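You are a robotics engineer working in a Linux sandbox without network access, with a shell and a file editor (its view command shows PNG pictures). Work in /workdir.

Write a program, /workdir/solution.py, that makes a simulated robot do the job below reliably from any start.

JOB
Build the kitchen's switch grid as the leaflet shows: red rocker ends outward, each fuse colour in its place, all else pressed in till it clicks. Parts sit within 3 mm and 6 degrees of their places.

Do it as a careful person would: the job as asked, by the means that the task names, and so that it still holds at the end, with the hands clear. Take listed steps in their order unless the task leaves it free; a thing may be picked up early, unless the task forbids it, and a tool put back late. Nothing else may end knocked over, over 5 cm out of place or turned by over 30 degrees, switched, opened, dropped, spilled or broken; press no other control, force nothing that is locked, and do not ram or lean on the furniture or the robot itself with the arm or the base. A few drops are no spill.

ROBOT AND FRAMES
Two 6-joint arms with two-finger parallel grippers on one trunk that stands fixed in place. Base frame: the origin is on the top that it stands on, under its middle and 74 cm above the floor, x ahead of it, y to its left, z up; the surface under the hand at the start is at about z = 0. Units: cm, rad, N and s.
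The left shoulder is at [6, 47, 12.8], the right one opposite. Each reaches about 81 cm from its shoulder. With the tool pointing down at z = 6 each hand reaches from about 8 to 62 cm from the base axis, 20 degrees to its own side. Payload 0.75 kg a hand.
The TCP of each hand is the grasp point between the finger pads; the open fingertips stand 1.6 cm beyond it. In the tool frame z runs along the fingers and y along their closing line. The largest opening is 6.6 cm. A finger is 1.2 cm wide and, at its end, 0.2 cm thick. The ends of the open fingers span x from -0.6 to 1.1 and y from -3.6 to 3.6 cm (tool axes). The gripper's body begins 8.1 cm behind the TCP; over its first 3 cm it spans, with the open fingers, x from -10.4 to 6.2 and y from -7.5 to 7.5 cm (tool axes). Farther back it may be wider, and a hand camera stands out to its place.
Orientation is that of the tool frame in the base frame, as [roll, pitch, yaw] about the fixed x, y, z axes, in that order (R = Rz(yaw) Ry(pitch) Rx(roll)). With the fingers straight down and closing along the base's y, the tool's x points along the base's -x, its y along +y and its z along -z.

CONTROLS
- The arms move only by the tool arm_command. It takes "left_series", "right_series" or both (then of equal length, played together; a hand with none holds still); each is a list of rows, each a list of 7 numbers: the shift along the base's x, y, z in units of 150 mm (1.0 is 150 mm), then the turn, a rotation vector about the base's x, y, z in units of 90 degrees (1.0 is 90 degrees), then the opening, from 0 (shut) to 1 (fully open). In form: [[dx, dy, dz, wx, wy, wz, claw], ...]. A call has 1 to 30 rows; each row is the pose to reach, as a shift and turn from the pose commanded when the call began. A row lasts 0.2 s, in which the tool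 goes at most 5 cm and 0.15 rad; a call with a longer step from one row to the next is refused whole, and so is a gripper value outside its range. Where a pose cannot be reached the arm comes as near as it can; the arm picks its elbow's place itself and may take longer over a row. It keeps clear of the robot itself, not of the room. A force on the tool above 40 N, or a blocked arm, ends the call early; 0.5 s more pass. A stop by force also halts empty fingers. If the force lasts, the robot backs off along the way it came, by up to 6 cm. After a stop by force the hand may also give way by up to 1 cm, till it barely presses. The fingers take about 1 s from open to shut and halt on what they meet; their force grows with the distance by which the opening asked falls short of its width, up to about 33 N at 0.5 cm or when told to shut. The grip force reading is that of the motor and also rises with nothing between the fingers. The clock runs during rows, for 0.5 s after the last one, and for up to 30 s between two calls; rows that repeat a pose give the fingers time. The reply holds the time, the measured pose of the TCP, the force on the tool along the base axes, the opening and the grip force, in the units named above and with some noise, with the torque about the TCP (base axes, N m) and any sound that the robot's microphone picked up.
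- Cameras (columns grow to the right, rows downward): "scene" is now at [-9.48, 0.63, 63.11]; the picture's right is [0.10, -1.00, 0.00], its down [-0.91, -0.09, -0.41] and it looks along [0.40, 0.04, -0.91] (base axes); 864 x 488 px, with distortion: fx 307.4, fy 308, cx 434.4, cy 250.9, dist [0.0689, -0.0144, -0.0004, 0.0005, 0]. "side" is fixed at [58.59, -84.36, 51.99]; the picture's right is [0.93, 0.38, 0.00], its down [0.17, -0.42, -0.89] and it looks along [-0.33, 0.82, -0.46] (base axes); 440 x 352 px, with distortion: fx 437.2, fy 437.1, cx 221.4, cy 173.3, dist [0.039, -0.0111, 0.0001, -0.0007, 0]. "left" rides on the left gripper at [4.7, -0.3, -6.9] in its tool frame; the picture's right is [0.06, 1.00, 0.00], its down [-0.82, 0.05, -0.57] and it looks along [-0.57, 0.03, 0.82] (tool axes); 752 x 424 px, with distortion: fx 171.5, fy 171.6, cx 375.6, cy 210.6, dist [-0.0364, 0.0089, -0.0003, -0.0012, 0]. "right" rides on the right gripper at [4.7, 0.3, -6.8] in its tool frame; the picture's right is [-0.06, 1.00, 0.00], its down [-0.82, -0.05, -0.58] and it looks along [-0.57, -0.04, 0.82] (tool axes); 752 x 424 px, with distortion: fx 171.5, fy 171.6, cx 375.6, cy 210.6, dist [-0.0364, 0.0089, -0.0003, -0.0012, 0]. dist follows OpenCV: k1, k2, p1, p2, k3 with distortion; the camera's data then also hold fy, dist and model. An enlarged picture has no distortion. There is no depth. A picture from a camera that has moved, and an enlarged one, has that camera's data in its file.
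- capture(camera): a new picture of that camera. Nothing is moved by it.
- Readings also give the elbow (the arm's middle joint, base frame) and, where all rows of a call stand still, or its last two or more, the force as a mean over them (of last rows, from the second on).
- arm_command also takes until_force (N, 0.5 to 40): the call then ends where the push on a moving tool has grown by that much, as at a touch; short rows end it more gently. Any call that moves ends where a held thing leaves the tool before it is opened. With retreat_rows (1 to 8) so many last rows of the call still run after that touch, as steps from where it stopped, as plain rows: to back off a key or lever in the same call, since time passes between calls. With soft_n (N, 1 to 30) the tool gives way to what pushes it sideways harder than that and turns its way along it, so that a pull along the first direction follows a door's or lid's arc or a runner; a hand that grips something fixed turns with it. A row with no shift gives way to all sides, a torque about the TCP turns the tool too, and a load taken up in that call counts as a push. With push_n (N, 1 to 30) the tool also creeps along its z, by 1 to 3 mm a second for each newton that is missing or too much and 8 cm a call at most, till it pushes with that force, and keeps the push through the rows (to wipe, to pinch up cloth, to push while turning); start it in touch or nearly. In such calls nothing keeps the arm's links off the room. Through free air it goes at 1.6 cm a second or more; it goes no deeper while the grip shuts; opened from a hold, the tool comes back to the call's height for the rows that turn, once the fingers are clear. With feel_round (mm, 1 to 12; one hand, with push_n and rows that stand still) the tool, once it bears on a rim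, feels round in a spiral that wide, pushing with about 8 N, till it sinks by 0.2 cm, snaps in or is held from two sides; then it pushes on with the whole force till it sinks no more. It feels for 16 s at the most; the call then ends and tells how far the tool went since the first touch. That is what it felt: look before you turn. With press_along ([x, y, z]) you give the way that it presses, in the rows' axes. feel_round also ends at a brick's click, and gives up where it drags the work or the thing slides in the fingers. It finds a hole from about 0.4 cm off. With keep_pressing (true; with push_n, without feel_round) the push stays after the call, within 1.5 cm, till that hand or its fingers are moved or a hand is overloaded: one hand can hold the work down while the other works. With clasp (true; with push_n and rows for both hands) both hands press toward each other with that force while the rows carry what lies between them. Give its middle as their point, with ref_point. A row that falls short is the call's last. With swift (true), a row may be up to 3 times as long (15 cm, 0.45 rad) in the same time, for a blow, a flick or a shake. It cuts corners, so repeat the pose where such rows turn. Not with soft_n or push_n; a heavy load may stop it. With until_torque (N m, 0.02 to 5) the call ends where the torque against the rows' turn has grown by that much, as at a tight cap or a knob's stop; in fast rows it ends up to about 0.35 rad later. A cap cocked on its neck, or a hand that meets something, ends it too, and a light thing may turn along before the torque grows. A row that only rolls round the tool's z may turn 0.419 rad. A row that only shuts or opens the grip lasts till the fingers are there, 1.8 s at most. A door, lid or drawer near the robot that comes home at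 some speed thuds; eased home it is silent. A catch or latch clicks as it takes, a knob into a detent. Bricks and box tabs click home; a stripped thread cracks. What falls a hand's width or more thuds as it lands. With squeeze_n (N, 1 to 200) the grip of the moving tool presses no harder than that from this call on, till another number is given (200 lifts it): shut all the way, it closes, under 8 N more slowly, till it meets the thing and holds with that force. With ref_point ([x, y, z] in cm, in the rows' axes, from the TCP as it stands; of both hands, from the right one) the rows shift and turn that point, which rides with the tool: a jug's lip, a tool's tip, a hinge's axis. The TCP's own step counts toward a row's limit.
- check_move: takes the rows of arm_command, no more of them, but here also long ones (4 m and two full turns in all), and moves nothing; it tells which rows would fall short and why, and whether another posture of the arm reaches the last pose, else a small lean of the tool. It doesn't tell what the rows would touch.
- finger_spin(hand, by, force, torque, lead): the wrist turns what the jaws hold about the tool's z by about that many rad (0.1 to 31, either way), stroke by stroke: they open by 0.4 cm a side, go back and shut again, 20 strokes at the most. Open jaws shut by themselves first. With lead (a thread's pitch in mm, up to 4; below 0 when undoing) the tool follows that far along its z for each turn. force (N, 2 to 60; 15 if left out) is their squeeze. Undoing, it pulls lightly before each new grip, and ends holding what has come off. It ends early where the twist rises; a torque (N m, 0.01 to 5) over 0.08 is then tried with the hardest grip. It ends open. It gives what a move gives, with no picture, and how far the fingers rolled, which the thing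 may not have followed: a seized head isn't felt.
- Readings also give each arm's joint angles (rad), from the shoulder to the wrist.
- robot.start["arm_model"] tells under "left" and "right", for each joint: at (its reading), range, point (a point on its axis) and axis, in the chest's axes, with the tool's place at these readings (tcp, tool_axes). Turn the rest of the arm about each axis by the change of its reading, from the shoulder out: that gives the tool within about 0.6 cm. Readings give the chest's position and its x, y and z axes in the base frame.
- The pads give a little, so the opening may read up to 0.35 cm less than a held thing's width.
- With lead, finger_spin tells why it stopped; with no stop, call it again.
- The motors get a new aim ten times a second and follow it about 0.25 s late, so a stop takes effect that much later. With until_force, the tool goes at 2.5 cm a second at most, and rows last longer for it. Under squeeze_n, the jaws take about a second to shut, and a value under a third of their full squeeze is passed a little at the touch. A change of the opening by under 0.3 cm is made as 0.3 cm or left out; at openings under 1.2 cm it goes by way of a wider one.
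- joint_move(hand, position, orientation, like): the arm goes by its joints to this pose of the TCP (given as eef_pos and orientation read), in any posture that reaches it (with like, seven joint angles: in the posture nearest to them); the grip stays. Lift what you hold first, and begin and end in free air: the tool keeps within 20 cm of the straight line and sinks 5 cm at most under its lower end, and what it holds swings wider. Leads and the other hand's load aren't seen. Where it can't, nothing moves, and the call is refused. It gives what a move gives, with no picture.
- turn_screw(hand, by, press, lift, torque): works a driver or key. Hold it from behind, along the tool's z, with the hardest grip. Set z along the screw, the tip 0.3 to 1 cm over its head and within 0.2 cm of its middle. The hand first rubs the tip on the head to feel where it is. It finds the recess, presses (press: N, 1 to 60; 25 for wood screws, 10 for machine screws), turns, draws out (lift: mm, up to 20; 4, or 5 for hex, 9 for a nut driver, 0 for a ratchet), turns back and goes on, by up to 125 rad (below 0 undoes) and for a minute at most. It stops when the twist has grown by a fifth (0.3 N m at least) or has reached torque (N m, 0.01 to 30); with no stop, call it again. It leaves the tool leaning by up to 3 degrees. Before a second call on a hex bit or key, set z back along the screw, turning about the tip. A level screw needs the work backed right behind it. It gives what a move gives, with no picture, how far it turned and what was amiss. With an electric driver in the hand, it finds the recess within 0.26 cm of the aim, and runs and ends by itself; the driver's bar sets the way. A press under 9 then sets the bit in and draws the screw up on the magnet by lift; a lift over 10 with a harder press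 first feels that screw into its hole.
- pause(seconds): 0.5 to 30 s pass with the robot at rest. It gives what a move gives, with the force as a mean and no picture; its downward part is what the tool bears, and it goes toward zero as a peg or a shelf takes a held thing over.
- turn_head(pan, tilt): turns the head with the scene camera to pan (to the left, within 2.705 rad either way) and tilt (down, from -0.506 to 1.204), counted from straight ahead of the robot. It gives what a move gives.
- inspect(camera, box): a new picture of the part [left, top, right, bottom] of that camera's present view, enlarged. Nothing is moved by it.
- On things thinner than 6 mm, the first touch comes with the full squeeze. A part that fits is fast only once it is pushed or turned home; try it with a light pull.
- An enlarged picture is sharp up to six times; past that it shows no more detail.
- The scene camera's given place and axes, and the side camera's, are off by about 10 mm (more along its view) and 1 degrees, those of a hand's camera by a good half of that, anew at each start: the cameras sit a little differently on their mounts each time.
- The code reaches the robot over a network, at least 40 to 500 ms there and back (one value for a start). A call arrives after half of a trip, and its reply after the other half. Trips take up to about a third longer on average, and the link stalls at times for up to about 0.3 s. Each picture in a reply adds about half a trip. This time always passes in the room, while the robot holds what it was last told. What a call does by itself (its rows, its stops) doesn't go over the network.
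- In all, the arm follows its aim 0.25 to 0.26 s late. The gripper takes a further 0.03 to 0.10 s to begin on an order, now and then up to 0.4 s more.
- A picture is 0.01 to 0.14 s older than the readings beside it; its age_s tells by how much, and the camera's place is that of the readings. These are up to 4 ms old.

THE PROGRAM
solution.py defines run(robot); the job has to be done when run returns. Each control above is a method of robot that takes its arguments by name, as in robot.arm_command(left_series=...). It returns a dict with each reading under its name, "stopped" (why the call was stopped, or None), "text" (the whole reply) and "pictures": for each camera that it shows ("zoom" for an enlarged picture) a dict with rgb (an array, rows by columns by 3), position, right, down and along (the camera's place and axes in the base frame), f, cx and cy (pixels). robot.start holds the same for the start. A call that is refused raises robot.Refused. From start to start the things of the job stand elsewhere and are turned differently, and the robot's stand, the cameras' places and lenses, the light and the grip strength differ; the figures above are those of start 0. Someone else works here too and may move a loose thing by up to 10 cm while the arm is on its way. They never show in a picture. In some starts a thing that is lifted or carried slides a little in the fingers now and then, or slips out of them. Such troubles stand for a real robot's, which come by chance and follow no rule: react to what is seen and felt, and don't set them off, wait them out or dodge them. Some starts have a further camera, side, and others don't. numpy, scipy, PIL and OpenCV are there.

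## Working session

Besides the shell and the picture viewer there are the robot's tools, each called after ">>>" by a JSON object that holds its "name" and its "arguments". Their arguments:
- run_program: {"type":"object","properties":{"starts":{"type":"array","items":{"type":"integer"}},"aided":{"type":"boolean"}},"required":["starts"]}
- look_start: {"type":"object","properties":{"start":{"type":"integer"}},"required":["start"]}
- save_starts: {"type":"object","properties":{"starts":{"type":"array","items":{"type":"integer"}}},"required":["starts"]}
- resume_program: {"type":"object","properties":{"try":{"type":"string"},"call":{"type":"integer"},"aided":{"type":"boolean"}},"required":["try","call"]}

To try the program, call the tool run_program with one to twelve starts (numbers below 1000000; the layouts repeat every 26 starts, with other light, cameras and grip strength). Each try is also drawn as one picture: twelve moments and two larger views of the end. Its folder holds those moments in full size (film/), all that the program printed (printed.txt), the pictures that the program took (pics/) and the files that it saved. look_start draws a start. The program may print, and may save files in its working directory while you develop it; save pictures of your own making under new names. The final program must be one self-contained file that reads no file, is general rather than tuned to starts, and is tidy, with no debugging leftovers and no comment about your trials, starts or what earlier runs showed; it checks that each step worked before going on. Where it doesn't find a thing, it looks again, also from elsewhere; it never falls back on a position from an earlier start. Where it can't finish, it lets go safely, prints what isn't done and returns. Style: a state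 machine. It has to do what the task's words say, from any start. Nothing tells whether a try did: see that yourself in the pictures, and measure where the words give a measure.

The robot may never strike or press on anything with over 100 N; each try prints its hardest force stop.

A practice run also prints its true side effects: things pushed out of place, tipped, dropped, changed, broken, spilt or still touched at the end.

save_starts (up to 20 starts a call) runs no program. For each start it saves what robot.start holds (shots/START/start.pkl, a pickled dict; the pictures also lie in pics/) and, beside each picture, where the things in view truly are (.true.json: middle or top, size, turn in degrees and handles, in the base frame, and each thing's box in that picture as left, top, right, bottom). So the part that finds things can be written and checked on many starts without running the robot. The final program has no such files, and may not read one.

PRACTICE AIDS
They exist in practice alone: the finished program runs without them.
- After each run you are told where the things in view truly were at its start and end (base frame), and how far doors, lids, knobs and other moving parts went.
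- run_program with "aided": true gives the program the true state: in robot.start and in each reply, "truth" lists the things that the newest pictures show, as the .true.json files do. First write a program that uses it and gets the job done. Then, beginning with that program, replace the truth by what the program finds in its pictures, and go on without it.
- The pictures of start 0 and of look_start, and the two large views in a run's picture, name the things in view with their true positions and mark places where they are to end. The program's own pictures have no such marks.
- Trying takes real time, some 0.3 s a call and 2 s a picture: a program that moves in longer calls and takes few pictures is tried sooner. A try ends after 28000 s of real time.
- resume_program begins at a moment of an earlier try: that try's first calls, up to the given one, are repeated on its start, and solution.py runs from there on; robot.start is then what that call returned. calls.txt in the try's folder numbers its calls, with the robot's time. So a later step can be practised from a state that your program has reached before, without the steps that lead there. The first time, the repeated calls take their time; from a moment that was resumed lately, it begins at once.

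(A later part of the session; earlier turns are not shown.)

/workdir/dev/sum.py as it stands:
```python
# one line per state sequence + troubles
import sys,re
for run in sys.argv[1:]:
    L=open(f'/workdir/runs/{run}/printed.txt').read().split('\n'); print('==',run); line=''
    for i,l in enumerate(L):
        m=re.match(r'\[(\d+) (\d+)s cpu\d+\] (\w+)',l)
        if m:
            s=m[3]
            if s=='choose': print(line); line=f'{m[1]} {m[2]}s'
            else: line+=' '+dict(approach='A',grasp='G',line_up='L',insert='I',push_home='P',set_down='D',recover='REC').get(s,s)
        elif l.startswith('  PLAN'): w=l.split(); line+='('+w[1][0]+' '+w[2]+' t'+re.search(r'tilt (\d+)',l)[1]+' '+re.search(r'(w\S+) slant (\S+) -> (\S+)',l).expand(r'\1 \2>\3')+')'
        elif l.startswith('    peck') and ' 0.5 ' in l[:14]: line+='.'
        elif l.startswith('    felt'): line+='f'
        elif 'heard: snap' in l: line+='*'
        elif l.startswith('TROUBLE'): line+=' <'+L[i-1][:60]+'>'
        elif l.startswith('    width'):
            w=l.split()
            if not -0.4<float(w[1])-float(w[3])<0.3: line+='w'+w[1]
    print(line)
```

>>> {"name": "run_program", "arguments": {"starts": [126,127,128,129,130,131,132,133,134,136,137,138], "aided": true}}

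```text
start 126: the program ran to its end; ended at 768 s after 505 calls; force stops 1, the hardest at 40 N; side effects: none; picture: runs/028_start126/film.png
truly, at the start (base frame, cm): switch housing middle [31.1, 6.1, 3.4], turned -79.0 degrees; fuse carrier middle [16.3, -34.2, 1.8], turned -66.0 degrees; fuse carrier middle [36.4, -8.0, 0.9], turned 156.0 degrees; fuse carrier middle [29.5, -33.5, 3.0], turned 64.0 degrees; fuse carrier middle [31.5, -12.9, 3.0], turned -123.0 degrees; cable grommet middle [17.3, 18.3, 1.0], turned 158.0 degrees; cable grommet middle [17.3, 23.3, 2.0], turned 111.0 degrees; grid frame middle [36.1, 30.9, 2.5], turned -90.0 degrees; switch module middle [25.6, 40.5, 2.4], turned 1.0 degrees; fuse holder middle [25.4, -12.7, 2.4], turned 11.0 degrees; switch module middle [19.8, 32.9, 2.4], turned -103.0 degrees; fuse holder middle [23.6, -19.6, 3.0], turned -96.0 degrees; switch module middle [26.4, 21.6, 2.4], turned 91.0 degrees; fuse holder middle [13.4, -23.1, 1.8], turned 174.0 degrees; switch module middle [18.8, 39.6, 2.4], turned 146.0 degrees; fuse holder middle [24.1, -35.0, 2.0], turned -88.0 degrees
truly, at the end (base frame, cm): switch housing middle [32.2, 3.0, 3.4], turned -78.0 degrees; fuse carrier middle [28.3, 6.5, 6.8], turned 102.0 degrees; fuse carrier middle [28.8, 3.7, 6.8], turned 102.0 degrees; fuse carrier middle [29.5, 0.9, 6.8], turned -78.0 degrees; fuse carrier middle [30.0, -1.8, 6.8], turned 103.0 degrees; cable grommet middle [32.9, -0.4, 2.2], turned 172.0 degrees; cable grommet middle [31.5, 6.3, 2.2], turned 123.0 degrees; grid frame middle [32.2, 3.0, 6.0], turned -79.0 degrees; switch module middle [34.4, 7.7, 6.0], turned -79.0 degrees; fuse holder middle [29.4, 1.0,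 5.8], turned -78.0 degrees; switch module middle [35.0, 4.9, 6.0], turned -78.0 degrees; fuse holder middle [30.0, -1.8, 5.8], turned 101.0 degrees; switch module middle [36.0, -0.6, 6.0], turned -79.0 degrees; fuse holder middle [28.9, 3.7, 5.8], turned -79.0 degrees; switch module middle [35.5, 2.2, 6.0], turned -79.0 degrees; fuse holder middle [28.3, 6.5, 5.8], turned -78.0 degrees
0.43 157
  follow plate [ 1.17 -3.09 -0.06 -0.   -0.01  0.02] 0.7 350
[493 745s cpu193] choose
[493 745s cpu193] look_closer
    orient left  blur 4 tries 0 sup 0.50 n 113 [-0.3 -0.1  0.2 -2.4 -0.3  0.7]
    orient left  blur 3 tries 0 sup 0.55 n 123 [-0.2  0.1  0.1 -1.7 -0.3 -3.5]
    turned 0.51
    examine 2 plate sup [0.59 0.33 0.29] [ 0.1 -0.1 -0.   0.1  0.2  0.1]
[497 756s cpu194] press
    push 7 [-0.6  0.4  1.4  0.1  0.1 -0.1] [ 1.2 -1.9 15.4] 0.0
    push 14 [-0.4  0.3  1.3 -0.  -0.  -0.1] [-1.   0.1 19.6] 0.0
   TEXT heard: snap | stops so far: 1, the hardest at 40 N
    push 21 [-0.8  0.3  0.1  0.1  0.1 -0.2] [-2.6  3.4 28.4] 0.0
[504 766s cpu194] choose
the switch grid is built

start 127: the program ran to its end; ended at 778 s after 442 calls; force stops 0; side effects: none; picture: runs/028_start127/film.png
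truly, at the start (base frame, cm): switch housing middle [32.7, 8.2, 3.4], turned -94.0 degrees; fuse carrier middle [21.2, -26.0, 3.0], turned 42.0 degrees; fuse carrier middle [17.0, -13.1, 0.6], turned 12.0 degrees; fuse carrier middle [27.8, -24.2, 3.0], turned -167.0 degrees; fuse carrier middle [27.6, -6.3, 3.0], turned -69.0 degrees; cable grommet middle [39.9, 45.5, 2.0], turned 172.0 degrees; cable grommet middle [16.9, 23.5, 0.8], turned 172.0 degrees; grid frame middle [40.5, 34.5, 2.5], turned -90.0 degrees; switch module middle [27.1, 44.8, 2.4], turned 131.0 degrees; fuse holder middle [27.9, -31.0, 1.7], turned -93.0 degrees; switch module middle [29.6, 35.8, 2.4], turned -99.0 degrees; fuse holder middle [34.8, -2.7, 1.8], turned 101.0 degrees; switch module middle [38.7, 24.1, 2.4], turned -105.0 degrees; fuse holder middle [21.7, -5.8, 2.3], turned 106.0 degrees; switch module middle [23.1, 34.3, 2.4], turned 114.0 degrees; fuse holder middle [29.4, -14.7, 2.4], turned -2.0 degrees
truly, at the end (base frame, cm): switch housing middle [32.6, 8.2, 3.4], turned -93.0 degrees; fuse carrier middle [29.7, 12.5, 6.8], turned -93.0 degrees; fuse carrier middle [29.5, 9.8, 6.8], turned -93.0 degrees; fuse carrier middle [29.4, 7.0, 6.8], turned -93.0 degrees; fuse carrier middle [29.3, 4.2, 6.8], turned -93.0 degrees; cable grommet middle [32.8, 11.6, 2.2], turned 106.0 degrees; cable grommet middle [32.4, 4.8, 2.2], turned -74.0 degrees; grid frame middle [32.6, 8.2, 6.0], turned -93.0 degrees; switch module middle [35.7, 9.4, 6.0], turned -93.0 degrees; fuse holder middle [29.7, 12.5, 5.8], turned -93.0 degrees; switch module middle [35.4, 3.8, 6.0], turned -93.0 degrees; fuse holder middle [29.3, 4.2, 5.8], turned 87.0 degrees; switch module middle [35.9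, 12.2, 6.0], turned -93.0 degrees; fuse holder middle [29.6, 9.8, 5.8], turned -93.0 degrees; switch module middle [35.6, 6.6, 6.0], turned -93.0 degrees; fuse holder middle [29.4, 7.0, 5.8], turned -93.0 degrees
 [-0.7 -0.7 -4.1 -0.4 -0.2 -0.1]
[429 755s cpu185] lay_plate
    peck [-0.1  0.1 -0.8  0.3 -0.1 -0.1] [0.8 1.7 6.2]
[432 761s cpu185] check_seat
    orient right  blur 3 tries 0 sup 0.61 n 207 [-0.3  0.2  0.3 -0.2  0.6 -0.2]
    orient right housing blur 2 tries 0 sup 0.51 n 86 [ 0.6 -0.1 -0.1  0.8 -0.7  1.3]
    housing [-0.6 -0.   0.  -0.   0.  -0.1]
    seat sup 0.60 q1.20 [-0.  -0.2  1.5  0.1 -0.2  0. ]
[433 761s cpu186] press
    push 7 [-1.3 -2.   1.9 -0.3  0.4  0.1] [-1.2 -2.7 14.7] 0.0
    push 14 [-1.3 -2.1  1.8 -0.5  0.4  0.1] [-3.3 -8.7 20.3] 0.0
   TEXT heard: snap
    push 21 [-1.4 -2.4  0.5 -0.6  0.4  0.1] [ 2.9  2.6 31.4] 0.0
[441 774s cpu186] choose
the switch grid is built

start 128: the program ran to its end; ended at 738 s after 499 calls; force stops 0; side effects: none; picture: runs/028_start128/film.png
truly, at the start (base frame, cm): switch housing middle [36.7, 8.3, 3.4], turned -91.0 degrees; fuse carrier middle [23.6, -1.4, 0.6], turned 45.0 degrees; fuse carrier middle [15.1, -18.2, 0.6], turned -176.0 degrees; fuse carrier middle [35.3, -2.9, 0.6], turned -105.0 degrees; fuse carrier middle [28.3, -2.6, 0.6], turned -101.0 degrees; cable grommet middle [41.3, 44.8, 2.0], turned -70.0 degrees; cable grommet middle [29.9, 23.9, 2.0], turned 114.0 degrees; grid frame middle [40.5, 34.5, 2.5], turned -90.0 degrees; switch module middle [24.8, 25.6, 2.4], turned 148.0 degrees; fuse holder middle [29.4, -9.4, 3.0], turned -90.0 degrees; switch module middle [20.0, 35.2, 2.1], turned -173.0 degrees; fuse holder middle [17.1, -27.8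, 1.8], turned -170.0 degrees; switch module middle [21.5, 45.7, 2.4], turned 90.0 degrees; fuse holder middle [29.4, -20.2, 3.0], turned -90.0 degrees; switch module middle [35.9, 21.5, 2.0], turned -71.0 degrees; fuse holder middle [29.4, -25.6, 3.0], turned -90.0 degrees
truly, at the end (base frame, cm): switch housing middle [36.0, 7.2, 3.4], turned -96.0 degrees; fuse carrier middle [32.8, 6.1, 6.8], turned 84.0 degrees; fuse carrier middle [33.1, 8.9, 6.8], turned 84.0 degrees; fuse carrier middle [33.4, 11.6, 6.8], turned -95.0 degrees; fuse carrier middle [32.5, 3.3, 6.8], turned 86.0 degrees; cable grommet middle [35.7, 3.8, 2.2], turned -164.0 degrees; cable grommet middle [36.4, 10.5, 2.2], turned 95.0 degrees; grid frame middle [36.0, 7.2, 6.0], turned -96.0 degrees; switch module middle [39.2, 8.2, 6.0], turned -96.0 degrees; fuse holder middle [33.4, 11.6, 5.8], turned -95.0 degrees; switch module middle [39.5, 11.0, 6.0], turned -96.0 degrees; fuse holder middle [32.8, 6.1, 5.8], turned 84.0 degrees; switch module middle [38.7, 2.7, 6.0], turned -95.0 degrees; fuse holder middle [32.5, 3.3, 5.8], turned -96.0 degrees; switch module middle [38.9, 5.5, 6.0], turned -96.0 degrees; fuse holder middle [33.1, 8.9, 5.8], turned 84.0 degrees
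[-0.59 -1.17  0.   -0.    0.   -0.09] 0.32 117
  follow plate [-0.58 -1.3  -0.33 -0.01  0.   -0.08] 0.66 361
[487 716s cpu198] choose
[487 716s cpu198] look_closer
    orient left  blur 4 tries 0 sup 0.45 n 127 [-0.7  0.8  0.4 -1.6 -0.4 -0.6]
    orient left  blur 4 tries 0 sup 0.43 n 120 [ 0.6  0.6  0.1 -2.1  0.7 -0.5]
    turned 0.48
    examine 2 plate sup [0.56 0.28 0.26] [ 0.1  0.1 -0.4 -0.1 -0.1  0. ]
[492 728s cpu199] press
    push 7 [-0.4  1.4  1.8  0.3  0.  -0.3] [-2.5  3.3 14.7] 0.0
    push 14 [-0.2  1.2  1.5  0.2  0.  -0.2] [-0.3  0.9 22.5] 0.0
   TEXT heard: snap
    push 21 [-0.2  1.8  0.2  0.3  0.1 -0.1] [-2.7  3.3 30.1] 0.0
[498 736s cpu199] choose
the switch grid is built

start 129: the program ran to its end; ended at 1176 s after 618 calls; force stops 0; side effects: none; picture: runs/028_start129/film.png
truly, at the start (base frame, cm): switch housing middle [28.8, -5.6, 3.4], turned -179.0 degrees; fuse carrier middle [30.3, -33.7, 3.0], turned 40.0 degrees; fuse carrier middle [31.2, -18.0, 0.6], turned -140.0 degrees; fuse carrier middle [21.1, -43.9, 3.0], turned 102.0 degrees; fuse carrier middle [22.0, -17.7, 0.6], turned -58.0 degrees; cable grommet middle [45.2, 7.1, 1.2], turned -16.0 degrees; cable grommet middle [38.1, 29.2, 2.0], turned 7.0 degrees; grid frame middle [40.5, 19.5, 2.5], turned -90.0 degrees; switch module middle [33.3, 32.3, 2.0], turned 97.0 degrees; fuse holder middle [29.2, -24.6, 3.0], turned -91.0 degrees; switch module middle [26.8, 19.8, 2.4], turned 16.0 degrees; fuse holder middle [29.1, -30.0, 3.0], turned -91.0 degrees; switch module middle [21.2, 8.0, 2.3], turned -128.0 degrees; fuse holder middle [38.3, -19.4, 1.7], turned 89.0 degrees; switch module middle [20.0, 24.9, 2.1], turned -171.0 degrees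; fuse holder middle [29.1, -43.0, 2.4], turned 55.0 degrees
truly, at the end (base frame, cm): switch housing middle [28.7, -5.7, 3.4], turned -179.0 degrees; fuse carrier middle [32.8, -2.5, 6.8], turned 1.0 degrees; fuse carrier middle [30.1, -2.5, 6.8], turned -178.0 degrees; fuse carrier middle [27.2, -2.6, 6.8], turned 1.0 degrees; fuse carrier middle [24.4, -2.7, 6.8], turned -179.0 degrees; cable grommet middle [32.1, -5.6, 2.2], turned -109.0 degrees; cable grommet middle [25.3, -5.7, 2.2], turned 40.0 degrees; grid frame middle [28.7, -5.7, 6.0], turned -179.0 degrees; switch module middle [33.0, -8.6, 6.0], turned -179.0 degrees; fuse holder middle [30.1, -2.5, 5.8], turned -179.0 degrees; switch module middle [24.6, -8.9, 6.0], turned -178.0 degrees; fuse holder middle [32.9, -2.5, 5.8], turned -179.0 degrees; switch module middle [30.2, -8.7, 6.0], turned -178.0 degrees; fuse holder middle [24.5, -2.6, 5.8], turned -179.0 degrees; switch module middle [27.4, -8.8, 6.0], turned -178.0 degrees; fuse holder middle [27.3, -2.6, 5.8], turned -179.0 degrees
-0.8  1.6  0.2 -0.2  0.5]
[605 1153s cpu215] lay_plate
    peck [-0.8 -0.4  0.7  0.4 -0.3  0.5] [ 0.2 -0.9 12.3]
[608 1159s cpu215] check_seat
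    orient right  blur 3 tries 0 sup 0.77 n 337 [-1.5  0.7  0.2 -0.7  0.6  2. ]
    orient right housing blur 2 tries 5 sup 0.45 n 85 [ 1.6  0.1 -0.6  0.4  1.6  4. ]
    housing [-1.5 -0.2  0.3 -0.   0.  -0.2]
    seat sup 0.57 q1.19 [-0.2  0.9  2.   0.1 -0.6  0.4]
[609 1159s cpu215] press
    push 7 [ 0.6 -0.4  1.  -0.1 -0.2  0.2] [ 1.9  0.2 15.9] 0.0
    push 14 [ 0.7 -0.5  0.9 -0.2 -0.1  0.2] [-1.7 -3.8 17.7] 0.0
   TEXT heard: snap
    push 21 [ 0.7 -0.9 -0.3 -0.3 -0.2  0.1] [ 1.2 -0.6 29.8] 0.0
[617 1173s cpu216] choose
the switch grid is built

start 130: the program ran to its end; ended at 759 s after 481 calls; force stops 0; side effects: none; picture: runs/028_start130/film.png
truly, at the start (base frame, cm): switch housing middle [25.8, -1.3, 3.4], turned 114.0 degrees; fuse carrier middle [42.9, -37.5, 3.0], turned 156.0 degrees; fuse carrier middle [47.6, -16.1, 3.0], turned 25.0 degrees; fuse carrier middle [24.6, -14.0, 0.9], turned -180.0 degrees; fuse carrier middle [16.3, -28.3, 0.6], turned -70.0 degrees; cable grommet middle [27.5, 26.1, 2.0], turned -87.0 degrees; cable grommet middle [18.9, 20.4, 1.3], turned -88.0 degrees; grid frame middle [39.3, 26.7, 2.5], turned -86.0 degrees; switch module middle [28.1, 36.1, 2.4], turned -21.0 degrees; fuse holder middle [27.5, -14.6, 1.8], turned 90.0 degrees; switch module middle [45.3, 13.8, 1.9], turned -98.0 degrees; fuse holder middle [29.4, -24.8, 3.0], turned -90.0 degrees; switch module middle [21.3, 36.9, 2.4], turned -25.0 degrees; fuse holder middle [27.4, -29.5, 2.4], turned -96.0 degrees; switch module middle [25.8, 20.2, 2.4], turned 5.0 degrees; fuse holder middle [29.7, -40.5, 1.8], turned -90.0 degrees
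truly, at the end (base frame, cm): switch housing middle [25.6, -1.4, 3.4], turned 113.0 degrees; fuse carrier middle [27.9, 1.1, 6.8], turned -67.0 degrees; fuse carrier middle [29.0, -1.5, 6.8], turned 113.0 degrees; fuse carrier middle [30.1, -4.1, 6.8], turned 113.0 degrees; fuse carrier middle [26.8, 3.8, 6.8], turned -67.0 degrees; cable grommet middle [24.3, 1.8, 2.2], turned -108.0 degrees; cable grommet middle [26.9, -4.5, 2.2], turned 43.0 degrees; grid frame middle [25.6, -1.4, 6.0], turned 113.0 degrees; switch module middle [23.3, -3.9, 6.0], turned 113.0 degrees; fuse holder middle [30.1, -4.0, 5.8], turned -67.0 degrees; switch module middle [21.1, 1.3, 6.0], turned 113.0 degrees; fuse holder middle [27.9, 1.1, 5.8], turned -67.0 degrees; switch module middle [24.4, -6.4, 6.0], turned 113.0 degrees; fuse holder middle [29.0, -1.4, 5.8], turned -67.0 degrees; switch module middle [22.2, -1.3, 6.0], turned 113.0 degrees; fuse holder middle [26.8, 3.7, 5.8], turned -67.0 degrees
 two sides; the commanded pose is now the measured one
    felt [-0.8 -0.6 -7.7 -0.1  0.  -0. ] [ 1.7 -0.6  3.4]
[471 746s cpu182] check_seat
    orient right  blur 4 tries 0 sup 0.78 n 126 [-1.5  0.1  0.5 -0.5  0.5  0.3]
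    orient right housing blur 2 tries 0 sup 0.42 n 51 [ 0.8 -0.2 -0.2  0.  -0.5 -0.9]
    housing [-0.9  0.2  0.1  0.   0.   0. ]
    seat sup 0.61 q1.25 [-0.  -0.2  1.4  0.1 -0.2  0.3]
[472 746s cpu182] press
    push 7 [ 1.9 -2.3  1.5 -0.1 -0.2 -0.3] [ 1.5  1.2 17.2] 0.0
    push 14 [ 1.9 -2.3  1.5 -0.1 -0.2 -0.1] [-1.9 -7.1 20. ] 0.0
   TEXT heard: snap
    push 21 [ 1.7 -2.8  0.5 -0.3 -0.1 -0.2] [ -3.7 -11.   28.3] 0.0
[480 756s cpu182] choose
the switch grid is built

start 131: the program ran to its end; ended at 914 s after 456 calls; force stops 0; side effects: none; picture: runs/028_start131/film.png
truly, at the start (base frame, cm): switch housing middle [27.8, 8.1, 3.4], turned -1.0 degrees; fuse carrier middle [31.5, -33.0, 0.6], turned 123.0 degrees; fuse carrier middle [41.9, -6.6, 3.0], turned 115.0 degrees; fuse carrier middle [16.1, -25.8, 0.6], turned -94.0 degrees; fuse carrier middle [21.1, -5.0, 1.8], turned -179.0 degrees; cable grommet middle [38.9, 44.7, 2.0], turned -72.0 degrees; cable grommet middle [42.7, 19.0, 0.8], turned 140.0 degrees; grid frame middle [40.1, 34.5, 2.5], turned -90.0 degrees; switch module middle [24.1, 45.7, 2.4], turned -16.0 degrees; fuse holder middle [29.4, -9.4, 3.0], turned -90.0 degrees; switch module middle [35.2, 20.7, 1.2], turned -85.0 degrees; fuse holder middle [29.4, -14.8, 3.0], turned -90.0 degrees; switch module middle [26.4, 33.7, 2.4], turned 16.0 degrees; fuse holder middle [29.4, -20.2, 3.0], turned -90.0 degrees; switch module middle [19.3, 23.3, 2.0], turned 180.0 degrees; fuse holder middle [29.4, -25.6, 3.0], turned -90.0 degrees
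truly, at the end (base frame, cm): switch housing middle [27.7, 8.2, 3.4], turned -1.0 degrees; fuse carrier middle [29.0, 5.1, 6.8], turned -1.0 degrees; fuse carrier middle [26.3, 5.0, 6.8], turned -1.0 degrees; fuse carrier middle [23.4, 5.2, 6.8], turned 179.0 degrees; fuse carrier middle [31.9, 5.0, 6.8], turned 178.0 degrees; cable grommet middle [24.3, 8.2, 2.2], turned -89.0 degrees; cable grommet middle [31.1, 8.1, 2.2], turned -12.0 degrees; grid frame middle [27.7, 8.2, 6.0], turned -1.0 degrees; switch module middle [26.4, 11.3, 6.0], turned 0.0 degrees; fuse holder middle [26.3, 5.1, 5.8], turned 179.0 degrees; switch module middle [23.6, 11.3, 6.0], turned -1.0 degrees; fuse holder middle [23.5, 5.1, 5.8], turned 179.0 degrees; switch module middle [32.0, 11.3, 6.0], turned -1.0 degrees; fuse holder middle [29.1, 5.1, 5.8], turned 179.0 degrees; switch module middle [29.2, 11.2, 6.0], turned -1.0 degrees; fuse holder middle [31.9, 5.0, 5.8], turned 179.0 degrees
   peck [ 1.1  0.7  0.2  0.5 -0.2 -0.3] [-4.  -7.8  5.5]
    peck [ 0.8  0.3 -0.1  0.2 -0.2 -0.2] [3.  7.9 6.1]
[445 894s cpu195] check_seat
    orient right  blur 4 tries 0 sup 0.82 n 142 [-0.2 -0.3  0.5  1.  -0.5 -0. ]
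    orient right housing blur 3 tries 5 sup 0.39 n 102 [-0.3 -1.3 -0.2  2.8  2.4  7.4]
    housing [ 0.9  0.9  0.1 -0.  -0.  -0.4]
    seat sup 0.50 q1.13 [ 0.3  0.1  1.7 -0.4  0.9  0.7]
[446 894s cpu196] press
    push 7 [-0.9 -1.6  1.6  0.  -0.3 -0.4] [-0.9  1.3 11.5] 0.0
    push 14 [-0.8 -1.6  1.4  0.1  0.1 -0.4] [ -3.3 -10.7  17.2] 0.0
   TEXT heard: snap
    push 21 [-0.9 -2.1  0.6 -0.1  0.3 -0.4] [-2.5 -6.4 24.4] 0.0
[454 909s cpu196] choose
the switch grid is built

start 132: the program ran to its end; ended at 613 s after 391 calls; force stops 0; side effects: none; picture: runs/028_start132/film.png
truly, at the start (base frame, cm): switch housing middle [26.0, -1.0, 3.4], turned 63.0 degrees; fuse carrier middle [23.3, -16.1, 3.0], turned 37.0 degrees; fuse carrier middle [15.6, -26.4, 0.6], turned 26.0 degrees; fuse carrier middle [21.1, -37.8, 3.0], turned -53.0 degrees; fuse carrier middle [26.1, -33.7, 3.0], turned -160.0 degrees; cable grommet middle [37.7, 35.5, 2.0], turned -151.0 degrees; cable grommet middle [28.8, 27.3, 2.0], turned 106.0 degrees; grid frame middle [40.5, 24.5, 2.5], turned -90.0 degrees; switch module middle [21.6, 15.2, 2.4], turned 58.0 degrees; fuse holder middle [35.3, -40.2, 2.0], turned -99.0 degrees; switch module middle [41.6, 11.3, 1.6], turned -94.0 degrees; fuse holder middle [29.4, -24.8, 3.0], turned -90.0 degrees; switch module middle [19.9, 34.7, 2.0], turned 173.0 degrees; fuse holder middle [34.4, -16.5, 2.4], turned 90.0 degrees; switch module middle [28.0, 37.5, 2.0], turned 100.0 degrees; fuse holder middle [28.7, -42.0, 1.8], turned -107.0 degrees
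truly, at the end (base frame, cm): switch housing middle [25.8, -1.2, 3.4], turned 63.0 degrees; fuse carrier middle [29.2, -1.3, 6.8], turned 63.0 degrees; fuse carrier middle [28.0, -3.9, 6.8], turned -117.0 degrees; fuse carrier middle [26.7, -6.4, 6.8], turned 63.0 degrees; fuse carrier middle [30.4, 1.1, 6.8], turned -117.0 degrees; cable grommet middle [24.3, -4.2, 2.2], turned 138.0 degrees; cable grommet middle [27.4, 1.8, 2.2], turned 64.0 degrees; grid frame middle [25.8, -1.2, 6.0], turned 63.0 degrees; switch module middle [25.0, 3.9, 6.0], turned 63.0 degrees; fuse holder middle [29.2, -1.4, 5.8], turned -117.0 degrees; switch module middle [22.5, -1.1, 6.0], turned 63.0 degrees; fuse holder middle [26.7, -6.4, 5.8], turned -117.0 degrees; switch module middle [23.7, 1.4, 6.0], turned 63.0 degrees; fuse holder middle [30.5, 1.1, 5.8], turned -117.0 degrees; switch module middle [21.2, -3.6, 6.0], turned 63.0 degrees; fuse holder middle [28.0, -3.9, 5.8], turned -117.0 degrees
    peck [ 1.9 -1.3  1.2  0.8 -0.5  0.2] [ 2.4  5.5 12.8]
    peck [ 0.2 -0.7  1.3  0.4 -0.3  0. ] [ 0.9 -0.8  9.6]
[382 600s cpu159] check_seat
    orient right  blur 4 tries 0 sup 0.53 n 167 [-0.1  0.2  0.4 -0.  -1.2  1.8]
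    orient right housing blur 2 tries 0 sup 0.47 n 71 [ 0.6  0.5  0.1  0.7 -0.3 -9.2]
    housing [-0.6 -0.8 -0.1 -0.   0.   0.5]
    seat sup 0.59 q1.22 [ 0.6 -0.1  2.1 -0.1  0.7  0. ]
[383 600s cpu159] press
    push 7 [-1.  -1.6  1.6 -0.4  0.1  0.2] [ 0.6  1.5 16.5] 0.0
    push 14 [-0.9 -1.7  1.5 -0.4  0.   0.2] [-0.7 -2.5 22.7] 0.0
   TEXT heard: snap
    push 21 [-0.8 -2.3  0.7 -0.4  0.   0.2] [ 0.7  1.8 31.9] 0.0
[390 610s cpu159] choose
the switch grid is built

start 133: the program ran to its end; ended at 724 s after 407 calls; force stops 0; side effects: none; picture: runs/028_start133/film.png
truly, at the start (base frame, cm): switch housing middle [32.9, -1.5, 3.4], turned 179.0 degrees; fuse carrier middle [24.0, -16.6, 3.0], turned 69.0 degrees; fuse carrier middle [15.0, -25.8, 1.8], turned -50.0 degrees; fuse carrier middle [25.5, -22.1, 3.0], turned -150.0 degrees; fuse carrier middle [38.2, -13.8, 0.6], turned -126.0 degrees; cable grommet middle [37.4, 35.6, 2.0], turned -155.0 degrees; cable grommet middle [30.9, 36.2, 2.0], turned -153.0 degrees; grid frame middle [36.3, 25.0, 2.5], turned -90.0 degrees; switch module middle [17.3, 35.6, 2.4], turned 90.0 degrees; fuse holder middle [15.5, -15.1, 1.8], turned 117.0 degrees; switch module middle [30.5, 10.7, 2.0], turned -86.0 degrees; fuse holder middle [31.5, -16.1, 2.4], turned 176.0 degrees; switch module middle [19.7, 29.4, 2.4], turned 114.0 degrees; fuse holder middle [24.4, -30.2, 3.0], turned -90.0 degrees; switch module middle [22.7, 14.8, 2.4], turned -73.0 degrees; fuse holder middle [28.5, -40.8, 1.9], turned -102.0 degrees
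truly, at the end (base frame, cm): switch housing middle [32.9, -1.6, 3.4], turned 179.0 degrees; fuse carrier middle [31.6, 1.5, 6.8], turned -1.0 degrees; fuse carrier middle [34.4, 1.5, 6.8], turned 179.0 degrees; fuse carrier middle [37.2, 1.4, 6.8], turned 179.0 degrees; fuse carrier middle [28.8, 1.6, 6.8], turned -1.0 degrees; cable grommet middle [29.5, -1.5, 2.2], turned -142.0 degrees; cable grommet middle [36.3, -1.7, 2.2], turned -139.0 degrees; grid frame middle [32.9, -1.6, 6.0], turned 179.0 degrees; switch module middle [37.1, -4.8, 6.0], turned 179.0 degrees; fuse holder middle [37.2, 1.4, 5.8], turned 179.0 degrees; switch module middle [28.7, -4.6, 6.0], turned 179.0 degrees; fuse holder middle [31.6, 1.5, 5.8], turned -1.0 degrees; switch module middle [31.5, -4.7, 6.0], turned 179.0 degrees; fuse holder middle [28.8, 1.6, 5.8], turned 179.0 degrees; switch module middle [34.3, -4.7, 6.0], turned 179.0 degrees; fuse holder middle [34.4, 1.5, 5.8], turned -1.0 degrees
e right tool went since the first touch: [0.06, -0.67, 0.01]
    felt [ 0.2 -7.3 -0.8  1.1 -0.2  0. ] [2.8 9.7 9.4]
[399 712s cpu172] check_seat
    orient right  blur 3 tries 0 sup 0.48 n 199 [ 0.5  0.4  1.1 -1.   6.2  4.2]
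    orient right housing blur 2 tries 0 sup 0.48 n 75 [-0.1 -0.2 -0.7 -0.6  0.8 -2.9]
    housing [ 0.2  0.4  0.5  0.  -0.   0.1]
    seat sup 0.53 q1.14 [-0.2  0.5  2.7 -1.2 -0.1  0.1]
[400 712s cpu172] press
    push 7 [-0.3 -0.1  2.2 -0.3  0.2 -0.2] [-2.  -2.2 14.6] 0.0
    push 14 [-0.1  0.1  2.1 -0.1  0.1 -0.1] [-1.   0.2 17.5] 0.0
   TEXT heard: snap
    push 21 [-0.3 -0.1  0.9 -0.1  0.2 -0.1] [-3.1 -2.1 25.8] 0.0
[406 721s cpu173] choose
the switch grid is built

start 134: the program ran to its end; ended at 835 s after 462 calls; force stops 0; side effects: none; picture: runs/028_start134/film.png
truly, at the start (base frame, cm): switch housing middle [31.3, 3.3, 3.4], turned -87.0 degrees; fuse carrier middle [16.4, -11.3, 3.0], turned -141.0 degrees; fuse carrier middle [24.6, -39.3, 0.6], turned 132.0 degrees; fuse carrier middle [12.0, -28.4, 0.6], turned 56.0 degrees; fuse carrier middle [33.3, -32.4, 3.0], turned -151.0 degrees; cable grommet middle [15.0, 21.0, 1.3], turned 94.0 degrees; cable grommet middle [20.6, 32.9, 2.0], turned -22.0 degrees; grid frame middle [35.8, 30.5, 2.5], turned -93.0 degrees; switch module middle [19.4, 39.2, 2.4], turned 159.0 degrees; fuse holder middle [33.0, -9.6, 1.9], turned 80.0 degrees; switch module middle [33.3, 41.8, 2.4], turned -149.0 degrees; fuse holder middle [15.6, -35.6, 1.8], turned -151.0 degrees; switch module middle [29.8, 17.7, 1.9], turned -82.0 degrees; fuse holder middle [23.4, -27.2, 2.4], turned 35.0 degrees; switch module middle [27.2, 41.9, 2.4], turned -167.0 degrees; fuse holder middle [23.1, -12.4, 2.4], turned 172.0 degrees
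truly, at the end (base frame, cm): switch housing middle [31.3, 3.4, 3.4], turned -87.0 degrees; fuse carrier middle [28.2, 1.9, 6.8], turned 93.0 degrees; fuse carrier middle [28.1, 4.7, 6.8], turned -87.0 degrees; fuse carrier middle [27.9, 7.5, 6.8], turned -87.0 degrees; fuse carrier middle [28.4, -1.0, 6.8], turned -87.0 degrees; cable grommet middle [31.4, 0.0, 2.2], turned 155.0 degrees; cable grommet middle [31.1, 6.8, 2.2], turned -34.0 degrees; grid frame middle [31.3, 3.4, 6.0], turned -87.0 degrees; switch module middle [34.4, 2.2, 6.0], turned -87.0 degrees; fuse holder middle [28.1, 4.7, 5.8], turned -87.0 degrees; switch module middle [34.6, -0.6, 6.0], turned -87.0 degrees; fuse holder middle [27.9, 7.5, 5.8], turned -87.0 degrees; switch module middle [34.1, 7.8, 6.0], turned -87.0 degrees; fuse holder middle [28.2, 1.9, 5.8], turned -87.0 degrees; switch module middle [34.3, 5.0, 6.0], turned -87.0 degrees; fuse holder middle [28.4, -0.9, 5.8], turned -87.0 degrees
 [ 0.5 -0.4 -0.7  0.1  0.4 -0.1]
[449 811s cpu195] lay_plate
    peck [ 0.5 -0.2 -0.9  0.2 -0.   0.1] [0.2 0.5 8.1]
[452 818s cpu195] check_seat
    orient right  blur 4 tries 0 sup 0.59 n 200 [ 0.6  0.4  0.4 -0.6 -0.7  0.6]
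    orient right housing blur 2 tries 5 sup 0.40 n 87 [ 0.3  0.  -0.4  0.1  0.9 -9.7]
    housing [-0.2  0.2  0.3  0.  -0.   0.5]
    seat sup 0.60 q1.20 [-0.5 -0.6  1.5 -0.1 -0.3 -0.4]
[453 818s cpu196] press
    push 7 [-1.5 -2.   1.4  0.1  0.   0.1] [ 1.7  2.1 14.2] 0.0
    push 14 [-1.3 -1.9  1.2  0.   0.1  0.1] [-2.6 -4.  18.7] 0.0
   TEXT heard: snap
    push 21 [-1.1 -2.3  0.1 -0.2  0.3  0.2] [-2.7 -4.3 25.4] 0.0
[461 832s cpu196] choose
the switch grid is built

start 136: the program ran to its end; ended at 521 s after 358 calls; force stops 0; side effects: none; picture: runs/028_start136/film.png
truly, at the start (base frame, cm): switch housing middle [35.5, -1.8, 3.4], turned 108.0 degrees; fuse carrier middle [23.2, -40.0, 1.8], turned -46.0 degrees; fuse carrier middle [35.0, -16.3, 3.0], turned -73.0 degrees; fuse carrier middle [41.4, -38.5, 3.0], turned -143.0 degrees; fuse carrier middle [41.4, -16.6, 3.0], turned 33.0 degrees; cable grommet middle [32.3, 35.0, 2.0], turned -94.0 degrees; cable grommet middle [40.8, 35.4, 2.0], turned 178.0 degrees; grid frame middle [40.5, 24.5, 2.5], turned -90.0 degrees; switch module middle [29.7, 28.3, 2.4], turned -41.0 degrees; fuse holder middle [29.4, -19.4, 3.0], turned -90.0 degrees; switch module middle [20.5, 37.0, 1.9], turned 86.0 degrees; fuse holder middle [29.4, -24.8, 3.0], turned -90.0 degrees; switch module middle [22.7, 14.9, 2.4], turned 123.0 degrees; fuse holder middle [29.4, -30.2, 3.0], turned -90.0 degrees; switch module middle [35.7, 11.6, 1.8], turned -90.0 degrees; fuse holder middle [19.1, -24.1, 1.8], turned -148.0 degrees
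truly, at the end (base frame, cm): switch housing middle [35.3, -1.5, 3.4], turned 108.0 degrees; fuse carrier middle [39.6, -4.6, 6.8], turned -72.0 degrees; fuse carrier middle [38.7, -1.9, 6.8], turned -72.0 degrees; fuse carrier middle [37.8, 0.7, 6.8], turned -72.0 degrees; fuse carrier middle [37.0, 3.4, 6.8], turned 108.0 degrees; cable grommet middle [34.3, 1.7, 2.2], turned -121.0 degrees; cable grommet middle [36.4, -4.8, 2.2], turned 135.0 degrees; grid frame middle [35.3, -1.5, 6.0], turned 108.0 degrees; switch module middle [33.7, -6.5, 6.0], turned 108.0 degrees; fuse holder middle [39.6, -4.6, 5.8], turned -72.0 degrees; switch module middle [32.8, -3.8, 6.0], turned 108.0 degrees; fuse holder middle [37.9, 0.8, 5.8], turned -72.0 degrees; switch module middle [31.1, 1.5, 6.0], turned 108.0 degrees; fuse holder middle [38.7, -1.9, 5.8], turned -72.0 degrees; switch module middle [31.9, -1.2, 6.0], turned 108.0 degrees; fuse holder middle [37.0, 3.4, 5.8], turned -72.0 degrees
.3 -2.6  0.  -0.2  0.5]
[346 504s cpu158] lay_plate
    peck [ 0.6 -0.5  0.3  0.4 -0.3 -0. ] [ 0.9  2.7 12.4]
[349 509s cpu158] check_seat
    orient right  blur 4 tries 0 sup 0.65 n 155 [ 1.5  1.2  0.2 -1.  -0.6 -1.8]
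    orient right housing blur 2 tries 0 sup 0.49 n 82 [ -1.8  -0.5  -0.7  -0.8   1.2 -11.8]
    housing [ 1.9  0.4  0.5  0.  -0.1  0.6]
    seat sup 0.45 q1.04 [-0.1 -0.2  1.3  1.1 -0.   0.3]
[350 509s cpu159] press
    push 7 [-0.5 -1.1  0.5 -0.3  0.1 -0. ] [-0.7 -1.3 14.9] 0.0
    push 14 [-0.5 -1.1  0.4 -0.3 -0.1 -0. ] [-5.5 -9.1 19.6] 0.0
   TEXT heard: snap
    push 21 [-0.3 -1.8 -0.6 -0.4  0.1 -0. ] [-4.4 -5.3 30.7] 0.0
[357 518s cpu159] choose
the switch grid is built

start 137: the program ran to its end; ended at 948 s after 517 calls; force stops 0; side effects: none; picture: runs/028_start137/film.png
truly, at the start (base frame, cm): switch housing middle [32.9, -1.8, 3.4], turned -91.0 degrees; fuse carrier middle [29.1, -26.4, 3.0], turned -7.0 degrees; fuse carrier middle [27.0, -17.4, 3.0], turned 14.0 degrees; fuse carrier middle [21.1, -34.9, 3.0], turned -38.0 degrees; fuse carrier middle [14.9, -28.5, 0.9], turned -111.0 degrees; cable grommet middle [39.2, 9.0, 0.8], turned 81.0 degrees; cable grommet middle [19.9, 19.0, 1.0], turned 7.0 degrees; grid frame middle [40.5, 24.5, 2.5], turned -90.0 degrees; switch module middle [27.4, 29.8, 2.4], turned -37.0 degrees; fuse holder middle [29.4, -22.1, 2.4], turned 105.0 degrees; switch module middle [34.0, 10.7, 1.2], turned 102.0 degrees; fuse holder middle [36.3, -38.8, 2.4], turned 118.0 degrees; switch module middle [36.3, 37.7, 1.9], turned 65.0 degrees; fuse holder middle [29.0, -32.5, 2.4], turned 138.0 degrees; switch module middle [25.4, 19.7, 2.4], turned 88.0 degrees; fuse holder middle [36.0, -14.5, 2.0], turned 79.0 degrees
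truly, at the end (base frame, cm): switch housing middle [32.8, -2.0, 3.4], turned -92.0 degrees; fuse carrier middle [29.7, 2.2, 6.8], turned 88.0 degrees; fuse carrier middle [29.7, -0.6, 6.8], turned -91.0 degrees; fuse carrier middle [29.6, -3.4, 6.8], turned -91.0 degrees; fuse carrier middle [29.5, -6.2, 6.8], turned 88.0 degrees; cable grommet middle [32.7, -5.4, 2.2], turned -41.0 degrees; cable grommet middle [32.9, 1.4, 2.2], turned 127.0 degrees; grid frame middle [32.8, -2.0, 6.0], turned -91.0 degrees; switch module middle [35.8, -3.5, 6.0], turned -92.0 degrees; fuse holder middle [29.6, -6.1, 5.8], turned -92.0 degrees; switch module middle [35.8, -6.3, 6.0], turned -91.0 degrees; fuse holder middle [29.7, -0.5, 5.8], turned 89.0 degrees; switch module middle [36.0, 2.1, 6.0], turned -91.0 degrees; fuse holder middle [29.6, -3.3, 5.8], turned -91.0 degrees; switch module middle [35.9, -0.7, 6.0], turned -92.0 degrees; fuse holder middle [29.8, 2.3, 5.8], turned -92.0 degrees
0.7 -0.7 -1.   0.1  0.4 -0.1]
[504 925s cpu218] lay_plate
    peck [-0.2 -0.4  0.5 -0.1 -0.1  0.1] [-0.9 -1.8 10.5]
[507 933s cpu218] check_seat
    orient right  blur 3 tries 2 sup 0.39 n 183 [-0.5  0.2 -0.2 -0.6 -1.1 -0.3]
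    orient right housing blur 2 tries 0 sup 0.42 n 72 [ 0.3  0.8 -0.2 -0.3  0.2  1.9]
    housing [-0.3 -0.8  0.2 -0.   0.  -0.1]
    seat sup 0.57 q1.19 [-0.5  0.1  1.3  0.5 -0.4 -0.1]
[508 933s cpu218] press
    push 7 [ 0.7 -0.6  1.5 -0.3  0.  -0.1] [-0.7 -1.8 15.9] 0.0
    push 14 [ 0.7 -0.5  1.5  0.2 -0.2 -0.1] [ 1.9  2.2 19.9] 0.0
   TEXT heard: snap
    push 21 [ 0.7 -0.9  0.5 -0.1 -0.1 -0. ] [-2.2 -4.1 30.2] 0.0
[516 945s cpu218] choose
the switch grid is built

start 138: the program ran to its end; ended at 663 s after 367 calls; force stops 0; side effects: none; picture: runs/028_start138/film.png
truly, at the start (base frame, cm): switch housing middle [29.7, 4.7, 3.4], turned -1.0 degrees; fuse carrier middle [22.5, -29.3, 3.0], turned 9.0 degrees; fuse carrier middle [16.1, -14.7, 3.0], turned -91.0 degrees; fuse carrier middle [31.9, -10.3, 1.8], turned 23.0 degrees; fuse carrier middle [20.0, -15.7, 3.0], turned 31.0 degrees; cable grommet middle [21.1, 36.8, 2.0], turned 79.0 degrees; cable grommet middle [22.2, 28.0, 2.0], turned -89.0 degrees; grid frame middle [35.5, 29.5, 2.5], turned -90.0 degrees; switch module middle [14.7, 28.0, 2.0], turned 170.0 degrees; fuse holder middle [20.8, -20.3, 2.4], turned -112.0 degrees; switch module middle [24.2, 32.2, 3.2], turned -90.0 degrees; fuse holder middle [31.7, -36.2, 1.7], turned -91.0 degrees; switch module middle [18.4, 20.6, 2.4], turned 31.0 degrees; fuse holder middle [21.6, -25.5, 3.0], turned -91.0 degrees; switch module middle [32.6, 42.6, 1.9], turned 72.0 degrees; fuse holder middle [23.7, -33.7, 2.4], turned -91.0 degrees
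truly, at the end (base frame, cm): switch housing middle [29.7, 4.5, 3.4], turned -1.0 degrees; fuse carrier middle [31.0, 1.4, 6.8], turned 179.0 degrees; fuse carrier middle [28.2, 1.5, 6.8], turned 179.0 degrees; fuse carrier middle [25.4, 1.6, 6.8], turned -2.0 degrees; fuse carrier middle [33.8, 1.3, 6.8], turned 179.0 degrees; cable grommet middle [26.3, 4.6, 2.2], turned 94.0 degrees; cable grommet middle [33.1, 4.5, 2.2], turned -16.0 degrees; grid frame middle [29.7, 4.5, 6.0], turned -1.0 degrees; switch module middle [28.3, 7.6, 6.0], turned -1.0 degrees; fuse holder middle [25.4, 1.6, 5.8], turned 178.0 degrees; switch module middle [33.9, 7.5, 6.0], turned -1.0 degrees; fuse holder middle [31.0, 1.4, 5.8], turned -1.0 degrees; switch module middle [31.1, 7.6, 6.0], turned -2.0 degrees; fuse holder middle [28.2, 1.5, 5.8], turned 179.0 degrees; switch module middle [25.5, 7.7, 6.0], turned -1.0 degrees; fuse holder middle [33.8, 1.3, 5.8], turned 179.0 degrees
r [ 0.2 -1.  -1.1  0.1  0.3 -0.1]
[355 638s cpu153] lay_plate
    peck [ 0.7  0.   0.8  0.3 -0.1 -0.2] [ 0.3  0.  12.8]
[358 647s cpu153] check_seat
    orient right  blur 3 tries 0 sup 0.90 n 82 [-0.2  0.1 -0.1 -1.  -2.5  4. ]
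    orient right housing blur 3 tries 5 sup 0.43 n 91 [ 0.2 -0.3  0.1  0.8  1.7  1.6]
    housing [ 0.   0.1 -0.  -0.  -0.  -0.1]
    seat sup 0.58 q1.22 [-0.1  0.5  1.3 -0.   0.1  0.3]
[359 647s cpu154] press
    push 7 [-1.7 -2.1  1.7 -0.2  0.3  0. ] [1.1 2.6 6.5] 0.0
    push 14 [-1.6 -1.9  1.3 -0.1  0.1  0. ] [-1.4 -3.7 18.6] 0.0
   TEXT heard: snap
    push 21 [-2.1 -2.1  0.3 -0.3  0.3  0.1] [ 0.5  3.8 28.8] 0.0
[365 659s cpu155] choose
the switch grid is built
```

```bash
cd /workdir; python dev/sum.py 028_start126 028_start128 028_start129 028_start130 028_start131 028_start133 028_start137 2>&1 | cut -c1-220 | head -120
```

```text
== 028_start126
 begin calibrate
31 71s A(l grommet t0 w2.6 0>0) G L I. P*
49 97s A(l grommet t21 w2.6 -15>7) look_closer A(l grommet t24 w2.6 -10>14) G L I. P*
68 126s A(l frame t0 w2.1 0>0) G L I. P*
84 146s A(l switch t86 w3.4 -23>63) G D
94 162s A(l switch t0 w3.4 0>0) G L <line_up: the left arm was hindered: stopped in row 9 (left h> REC search
114 180s look_closer A(r switch t86 w4.6 -51>35) G D
131 236s A(l switch t0 w3.4 0>0) G L I. P*
147 261s A(l switch t86 w3.4 -30>56) G D
157 280s A(l switch t0 w3.4 0>0) G L I. P*
171 300s A(l switch t86 w4.6 -18>-19) G D
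181 316s A(l switch t85 w4.6 -36>49) G D
193 336s A(l switch t0 w3.4 0>0) G L I... L I. P*
221 369s A(l switch t86 w4.6 -4>-5) G D
231 384s A(l switch t85 w4.6 -36>49) G D
243 403s A(l switch t0 w3.4 0>0) G L I... L I... L replan(l switch t0 w3.4 14>14) L I. P*
284 449s A(r holder t0 w2.5 0>0) G L I. P*
300 473s A(r holder t56 w2.5 -35>21) G L I. P*
314 494s A(r holder t86 w4.6 -44>42) G D
325 516s A(l holder t0 w2.5 0>0) G L I. P*
339 536s A(r holder t101 w4.6 18>-7) G D
351 554s A(r holder t90 w4.6 -41>49) G D
362 573s A(l holder t0 w2.5 0>0) G L I. P*
378 594s A(r brown t0 w2.0 -6>-7) G L I. P check_seat
394 616s A(r black t0 w2.0 0>0) G L I.. P check_seat
410 638s A(r brown t0 w1.4 -20>-21) G L I.. P check_seat
426 660s A(r red t85 w1.4 19>19) G D
436 676s A(l red t85 w1.4 36>-49) look_closer A(l red t86 w1.4 37>-49) G D
449 700s A(l red t0 w2.0 0>0) G L I. P check_seat
463 717s A(r plate t0 w2.1 0>0) G L lay_plate check_seat <check_seat: the plate is not to be seen in its seat> REC <recover: the right arm was hindered: stopped in row 3 (right> REC
493 745s look_closer press*
504 766s
== 028_start128
 begin calibrate
31 76s A(l grommet t0 w2.6 0>0) G L I. P*
43 96s A(l grommet t0 w2.6 0>0) G L I.. P*
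58 118s A(l frame t0 w2.1 0>0) G L I. P*
75 138s A(l switch t68 w3.4 20>-49) G D
85 154s A(l switch t0 w3.4 0>0) G L I. P*
98 170s A(l switch t86 w3.4 -23>63) G D
108 185s A(l switch t0 w3.4 0>0) G L I. P*
122 203s A(l switch t73 w3.8 -17>-22) G D
132 216s A(l switch t86 w4.6 -37>49) G D
143 234s A(l switch t0 w3.4 0>0) G L I.. P*
160 256s A(l switch t85 w3.8 -27>-27) G D
170 271s A(l switch t85 w4.6 -36>49) G D
180 286s A(l switch t0 w3.4 0>0) G L I. P*
196 308s A(r holder t0 w2.5 14>14) G L I. P*
211 328s A(r holder t0 w2.5 -13>-14) G L I. P*
225 346s A(r holder t0 w2.5 -20>-21) G L I... L I. P*
254 381s A(l holder t0 w2.5 13>14) G L I. P*
269 402s A(r red t86 w2.0 -37>49) G D
283 428s A(l red t0 w2.0 0>0) G L I. P check_seat
297 447s A(r brown t85 w2.0 5>5) G D
309 465s A(r brown t85 w2.0 -29>56) G D
319 481s A(l brown t0 w2.0 0>0) G L I.. P check_seat
337 503s A(r black t86 w2.0 11>12) G D
348 521s A(r black t85 w2.0 -22>63) G D <set_down: the right arm was hindered: stopped in row 10 (rig> REC
364 535s A(r black t86 w2.0 -23>63) G D
375 562s A(l black t0 w2.0 0>0) G L I.. P check_seat
391 582s A(r brown t85 w2.6 0>0) Gw1.82 D
402 599s A(r brown t86 w2.0 -37>49)(r brown t86 w2.0 -30>56) G D
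412 616s A(l brown t0 w2.0 0>0) G L I... L I... L I. P check_seat
451 660s A(r plate t0 w2.1 20>21) G L lay_plate check_seat rubf check_seat <check_seat: the plate is not to be seen in its seat> REC
487 716s look_closer press*
498 736s
== 028_start129
 begin calibrate
31 96s A(l grommet t0 w2.6 7>7) G L I. P*
46 124s A(l grommet t62 w2.6 7>-20) look_closer A(l grommet t62 w2.6 0>-26) G D
61 158s A(l grommet t90 w2.6 -40>49) look_closer A(l grommet t90 w2.6 -41>49) G D
76 193s A(r grommet t0 w2.6 0>0)(r grommet t0 w2.6 0>0) G L I. P*
90 220s A(l frame t0 w3.3 6>7) G L I. P*
107 249s A(l switch t86 w3.4 -44>42) G D
117 273s A(r switch t0 w3.4 0>0) G L I... L I... L I...f P*
167 356s A(l switch t86 w4.6 -23>63) G
174 371s A(l switch t104 w3.4 -45>63)(l switch t103 w3.4 -43>63) G D
184 395s A(r switch t0 w3.4 -14>-14) G L I. P*
200 423s A(l switch t91 w4.6 0>4) look_closer A(l switch t90 w4.6 0>4) G D
215 456s A(l switch t86 w4.6 -37>49) G D
225 475s A(r switch t0 w3.4 -7>-7) G L I. P*
239 501s A(l switch t92 w4.6 22>-5) G D
250 522s A(l switch t86 w4.6 -37>49) G D
261 544s A(r switch t0 w3.4 -7>-7) G L I. P*
277 572s A(r holder t0 w2.5 0>0) G L I. P*
290 595s A(r holder t0 w2.5 0>0) G L I. P*
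304 618s A(r holder t86 w2.5 -23>63)(r holder t86 w4.6 -30>56) G D
314 642s A(r holder t0 w2.5 0>0)(r holder t0 w2.5 0>0) G L I.. P*
330 668s A(r holder t110 w4.6 5>21) G D
340 688s A(l holder t90 w4.6 -34>56) G D
352 712s A(l holder t0 w2.5 0>0) G L I. P*
365 733s A(r brown t0 w1.4 -14>-14)(r brown t0 w1.4 -20>-21) G L I... L I... L I...f L I...f L I...f L I... P L replan(r brown t0 w1.4 -12>-12) D
469 926s A(r brown t0 w2.0 0>0) look_closer A(r brown t85 w2.0 -5>-4) G D
483 950s A(r brown t0 w2.0 0>0) G L I. P check_seat
497 970s A(r brown t86 w2.0 -37>49) G D
507 992s A(r brown t0 w2.0 0>0) G L I. P check_seat
520 1012s A(r black t86 w2.0 -18>-19) G D
530 1029s A(r black t85 w2.0 -36>49) G D
541 1051s A(r black t0 w2.0 0>0) G L I. P check_seat
554 1070s A(r red t85 w3.6 4>4) G D
564 1089s A(r red t85 w2.0 -29>56) G D
574 1108s A(r red t0 w2.0 0>0) G L I.. P check_seat
590 1131s A(r plate t0 w3.4 0>0) G L lay_plate check_seat press*
617 1173s
== 028_start130
 begin calibrate
31 82s A(l grommet t0 w2.6 0>0) G L I... L I. P*
57 114s A(l grommet t88 w2.6 -39>49) look_closer A(l grommet t90 w2.6 -41>49) G D
73 150s A(r grommet t0 w2.6 0>0) G L I.. P*
91 176s A(l frame t0 w2.1 0>0) G L I. P*
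110 201s A(l switch t86 w4.6 -37>49) G D
120 219s A(l switch t0 w3.4 0>0) G L I. P*
134 237s A(l switch t86 w4.6 -35>56) G D replan(l switch t85 w4.6 -34>56) D
148 265s A(l switch t0 w3.4 0>0) G L I. P*
160 283s A(l switch t86 w4.6 2>1) G D
170 297s A(l switch t85 w4.6 -36>49) G D
182 317s A(l switch t0 w3.4 7>7) G L I. P*
197 336s A(l switch t86 w4.6 -4>-5) G D
207 351s A(l switch t85 w4.6 -36>49) G D
```

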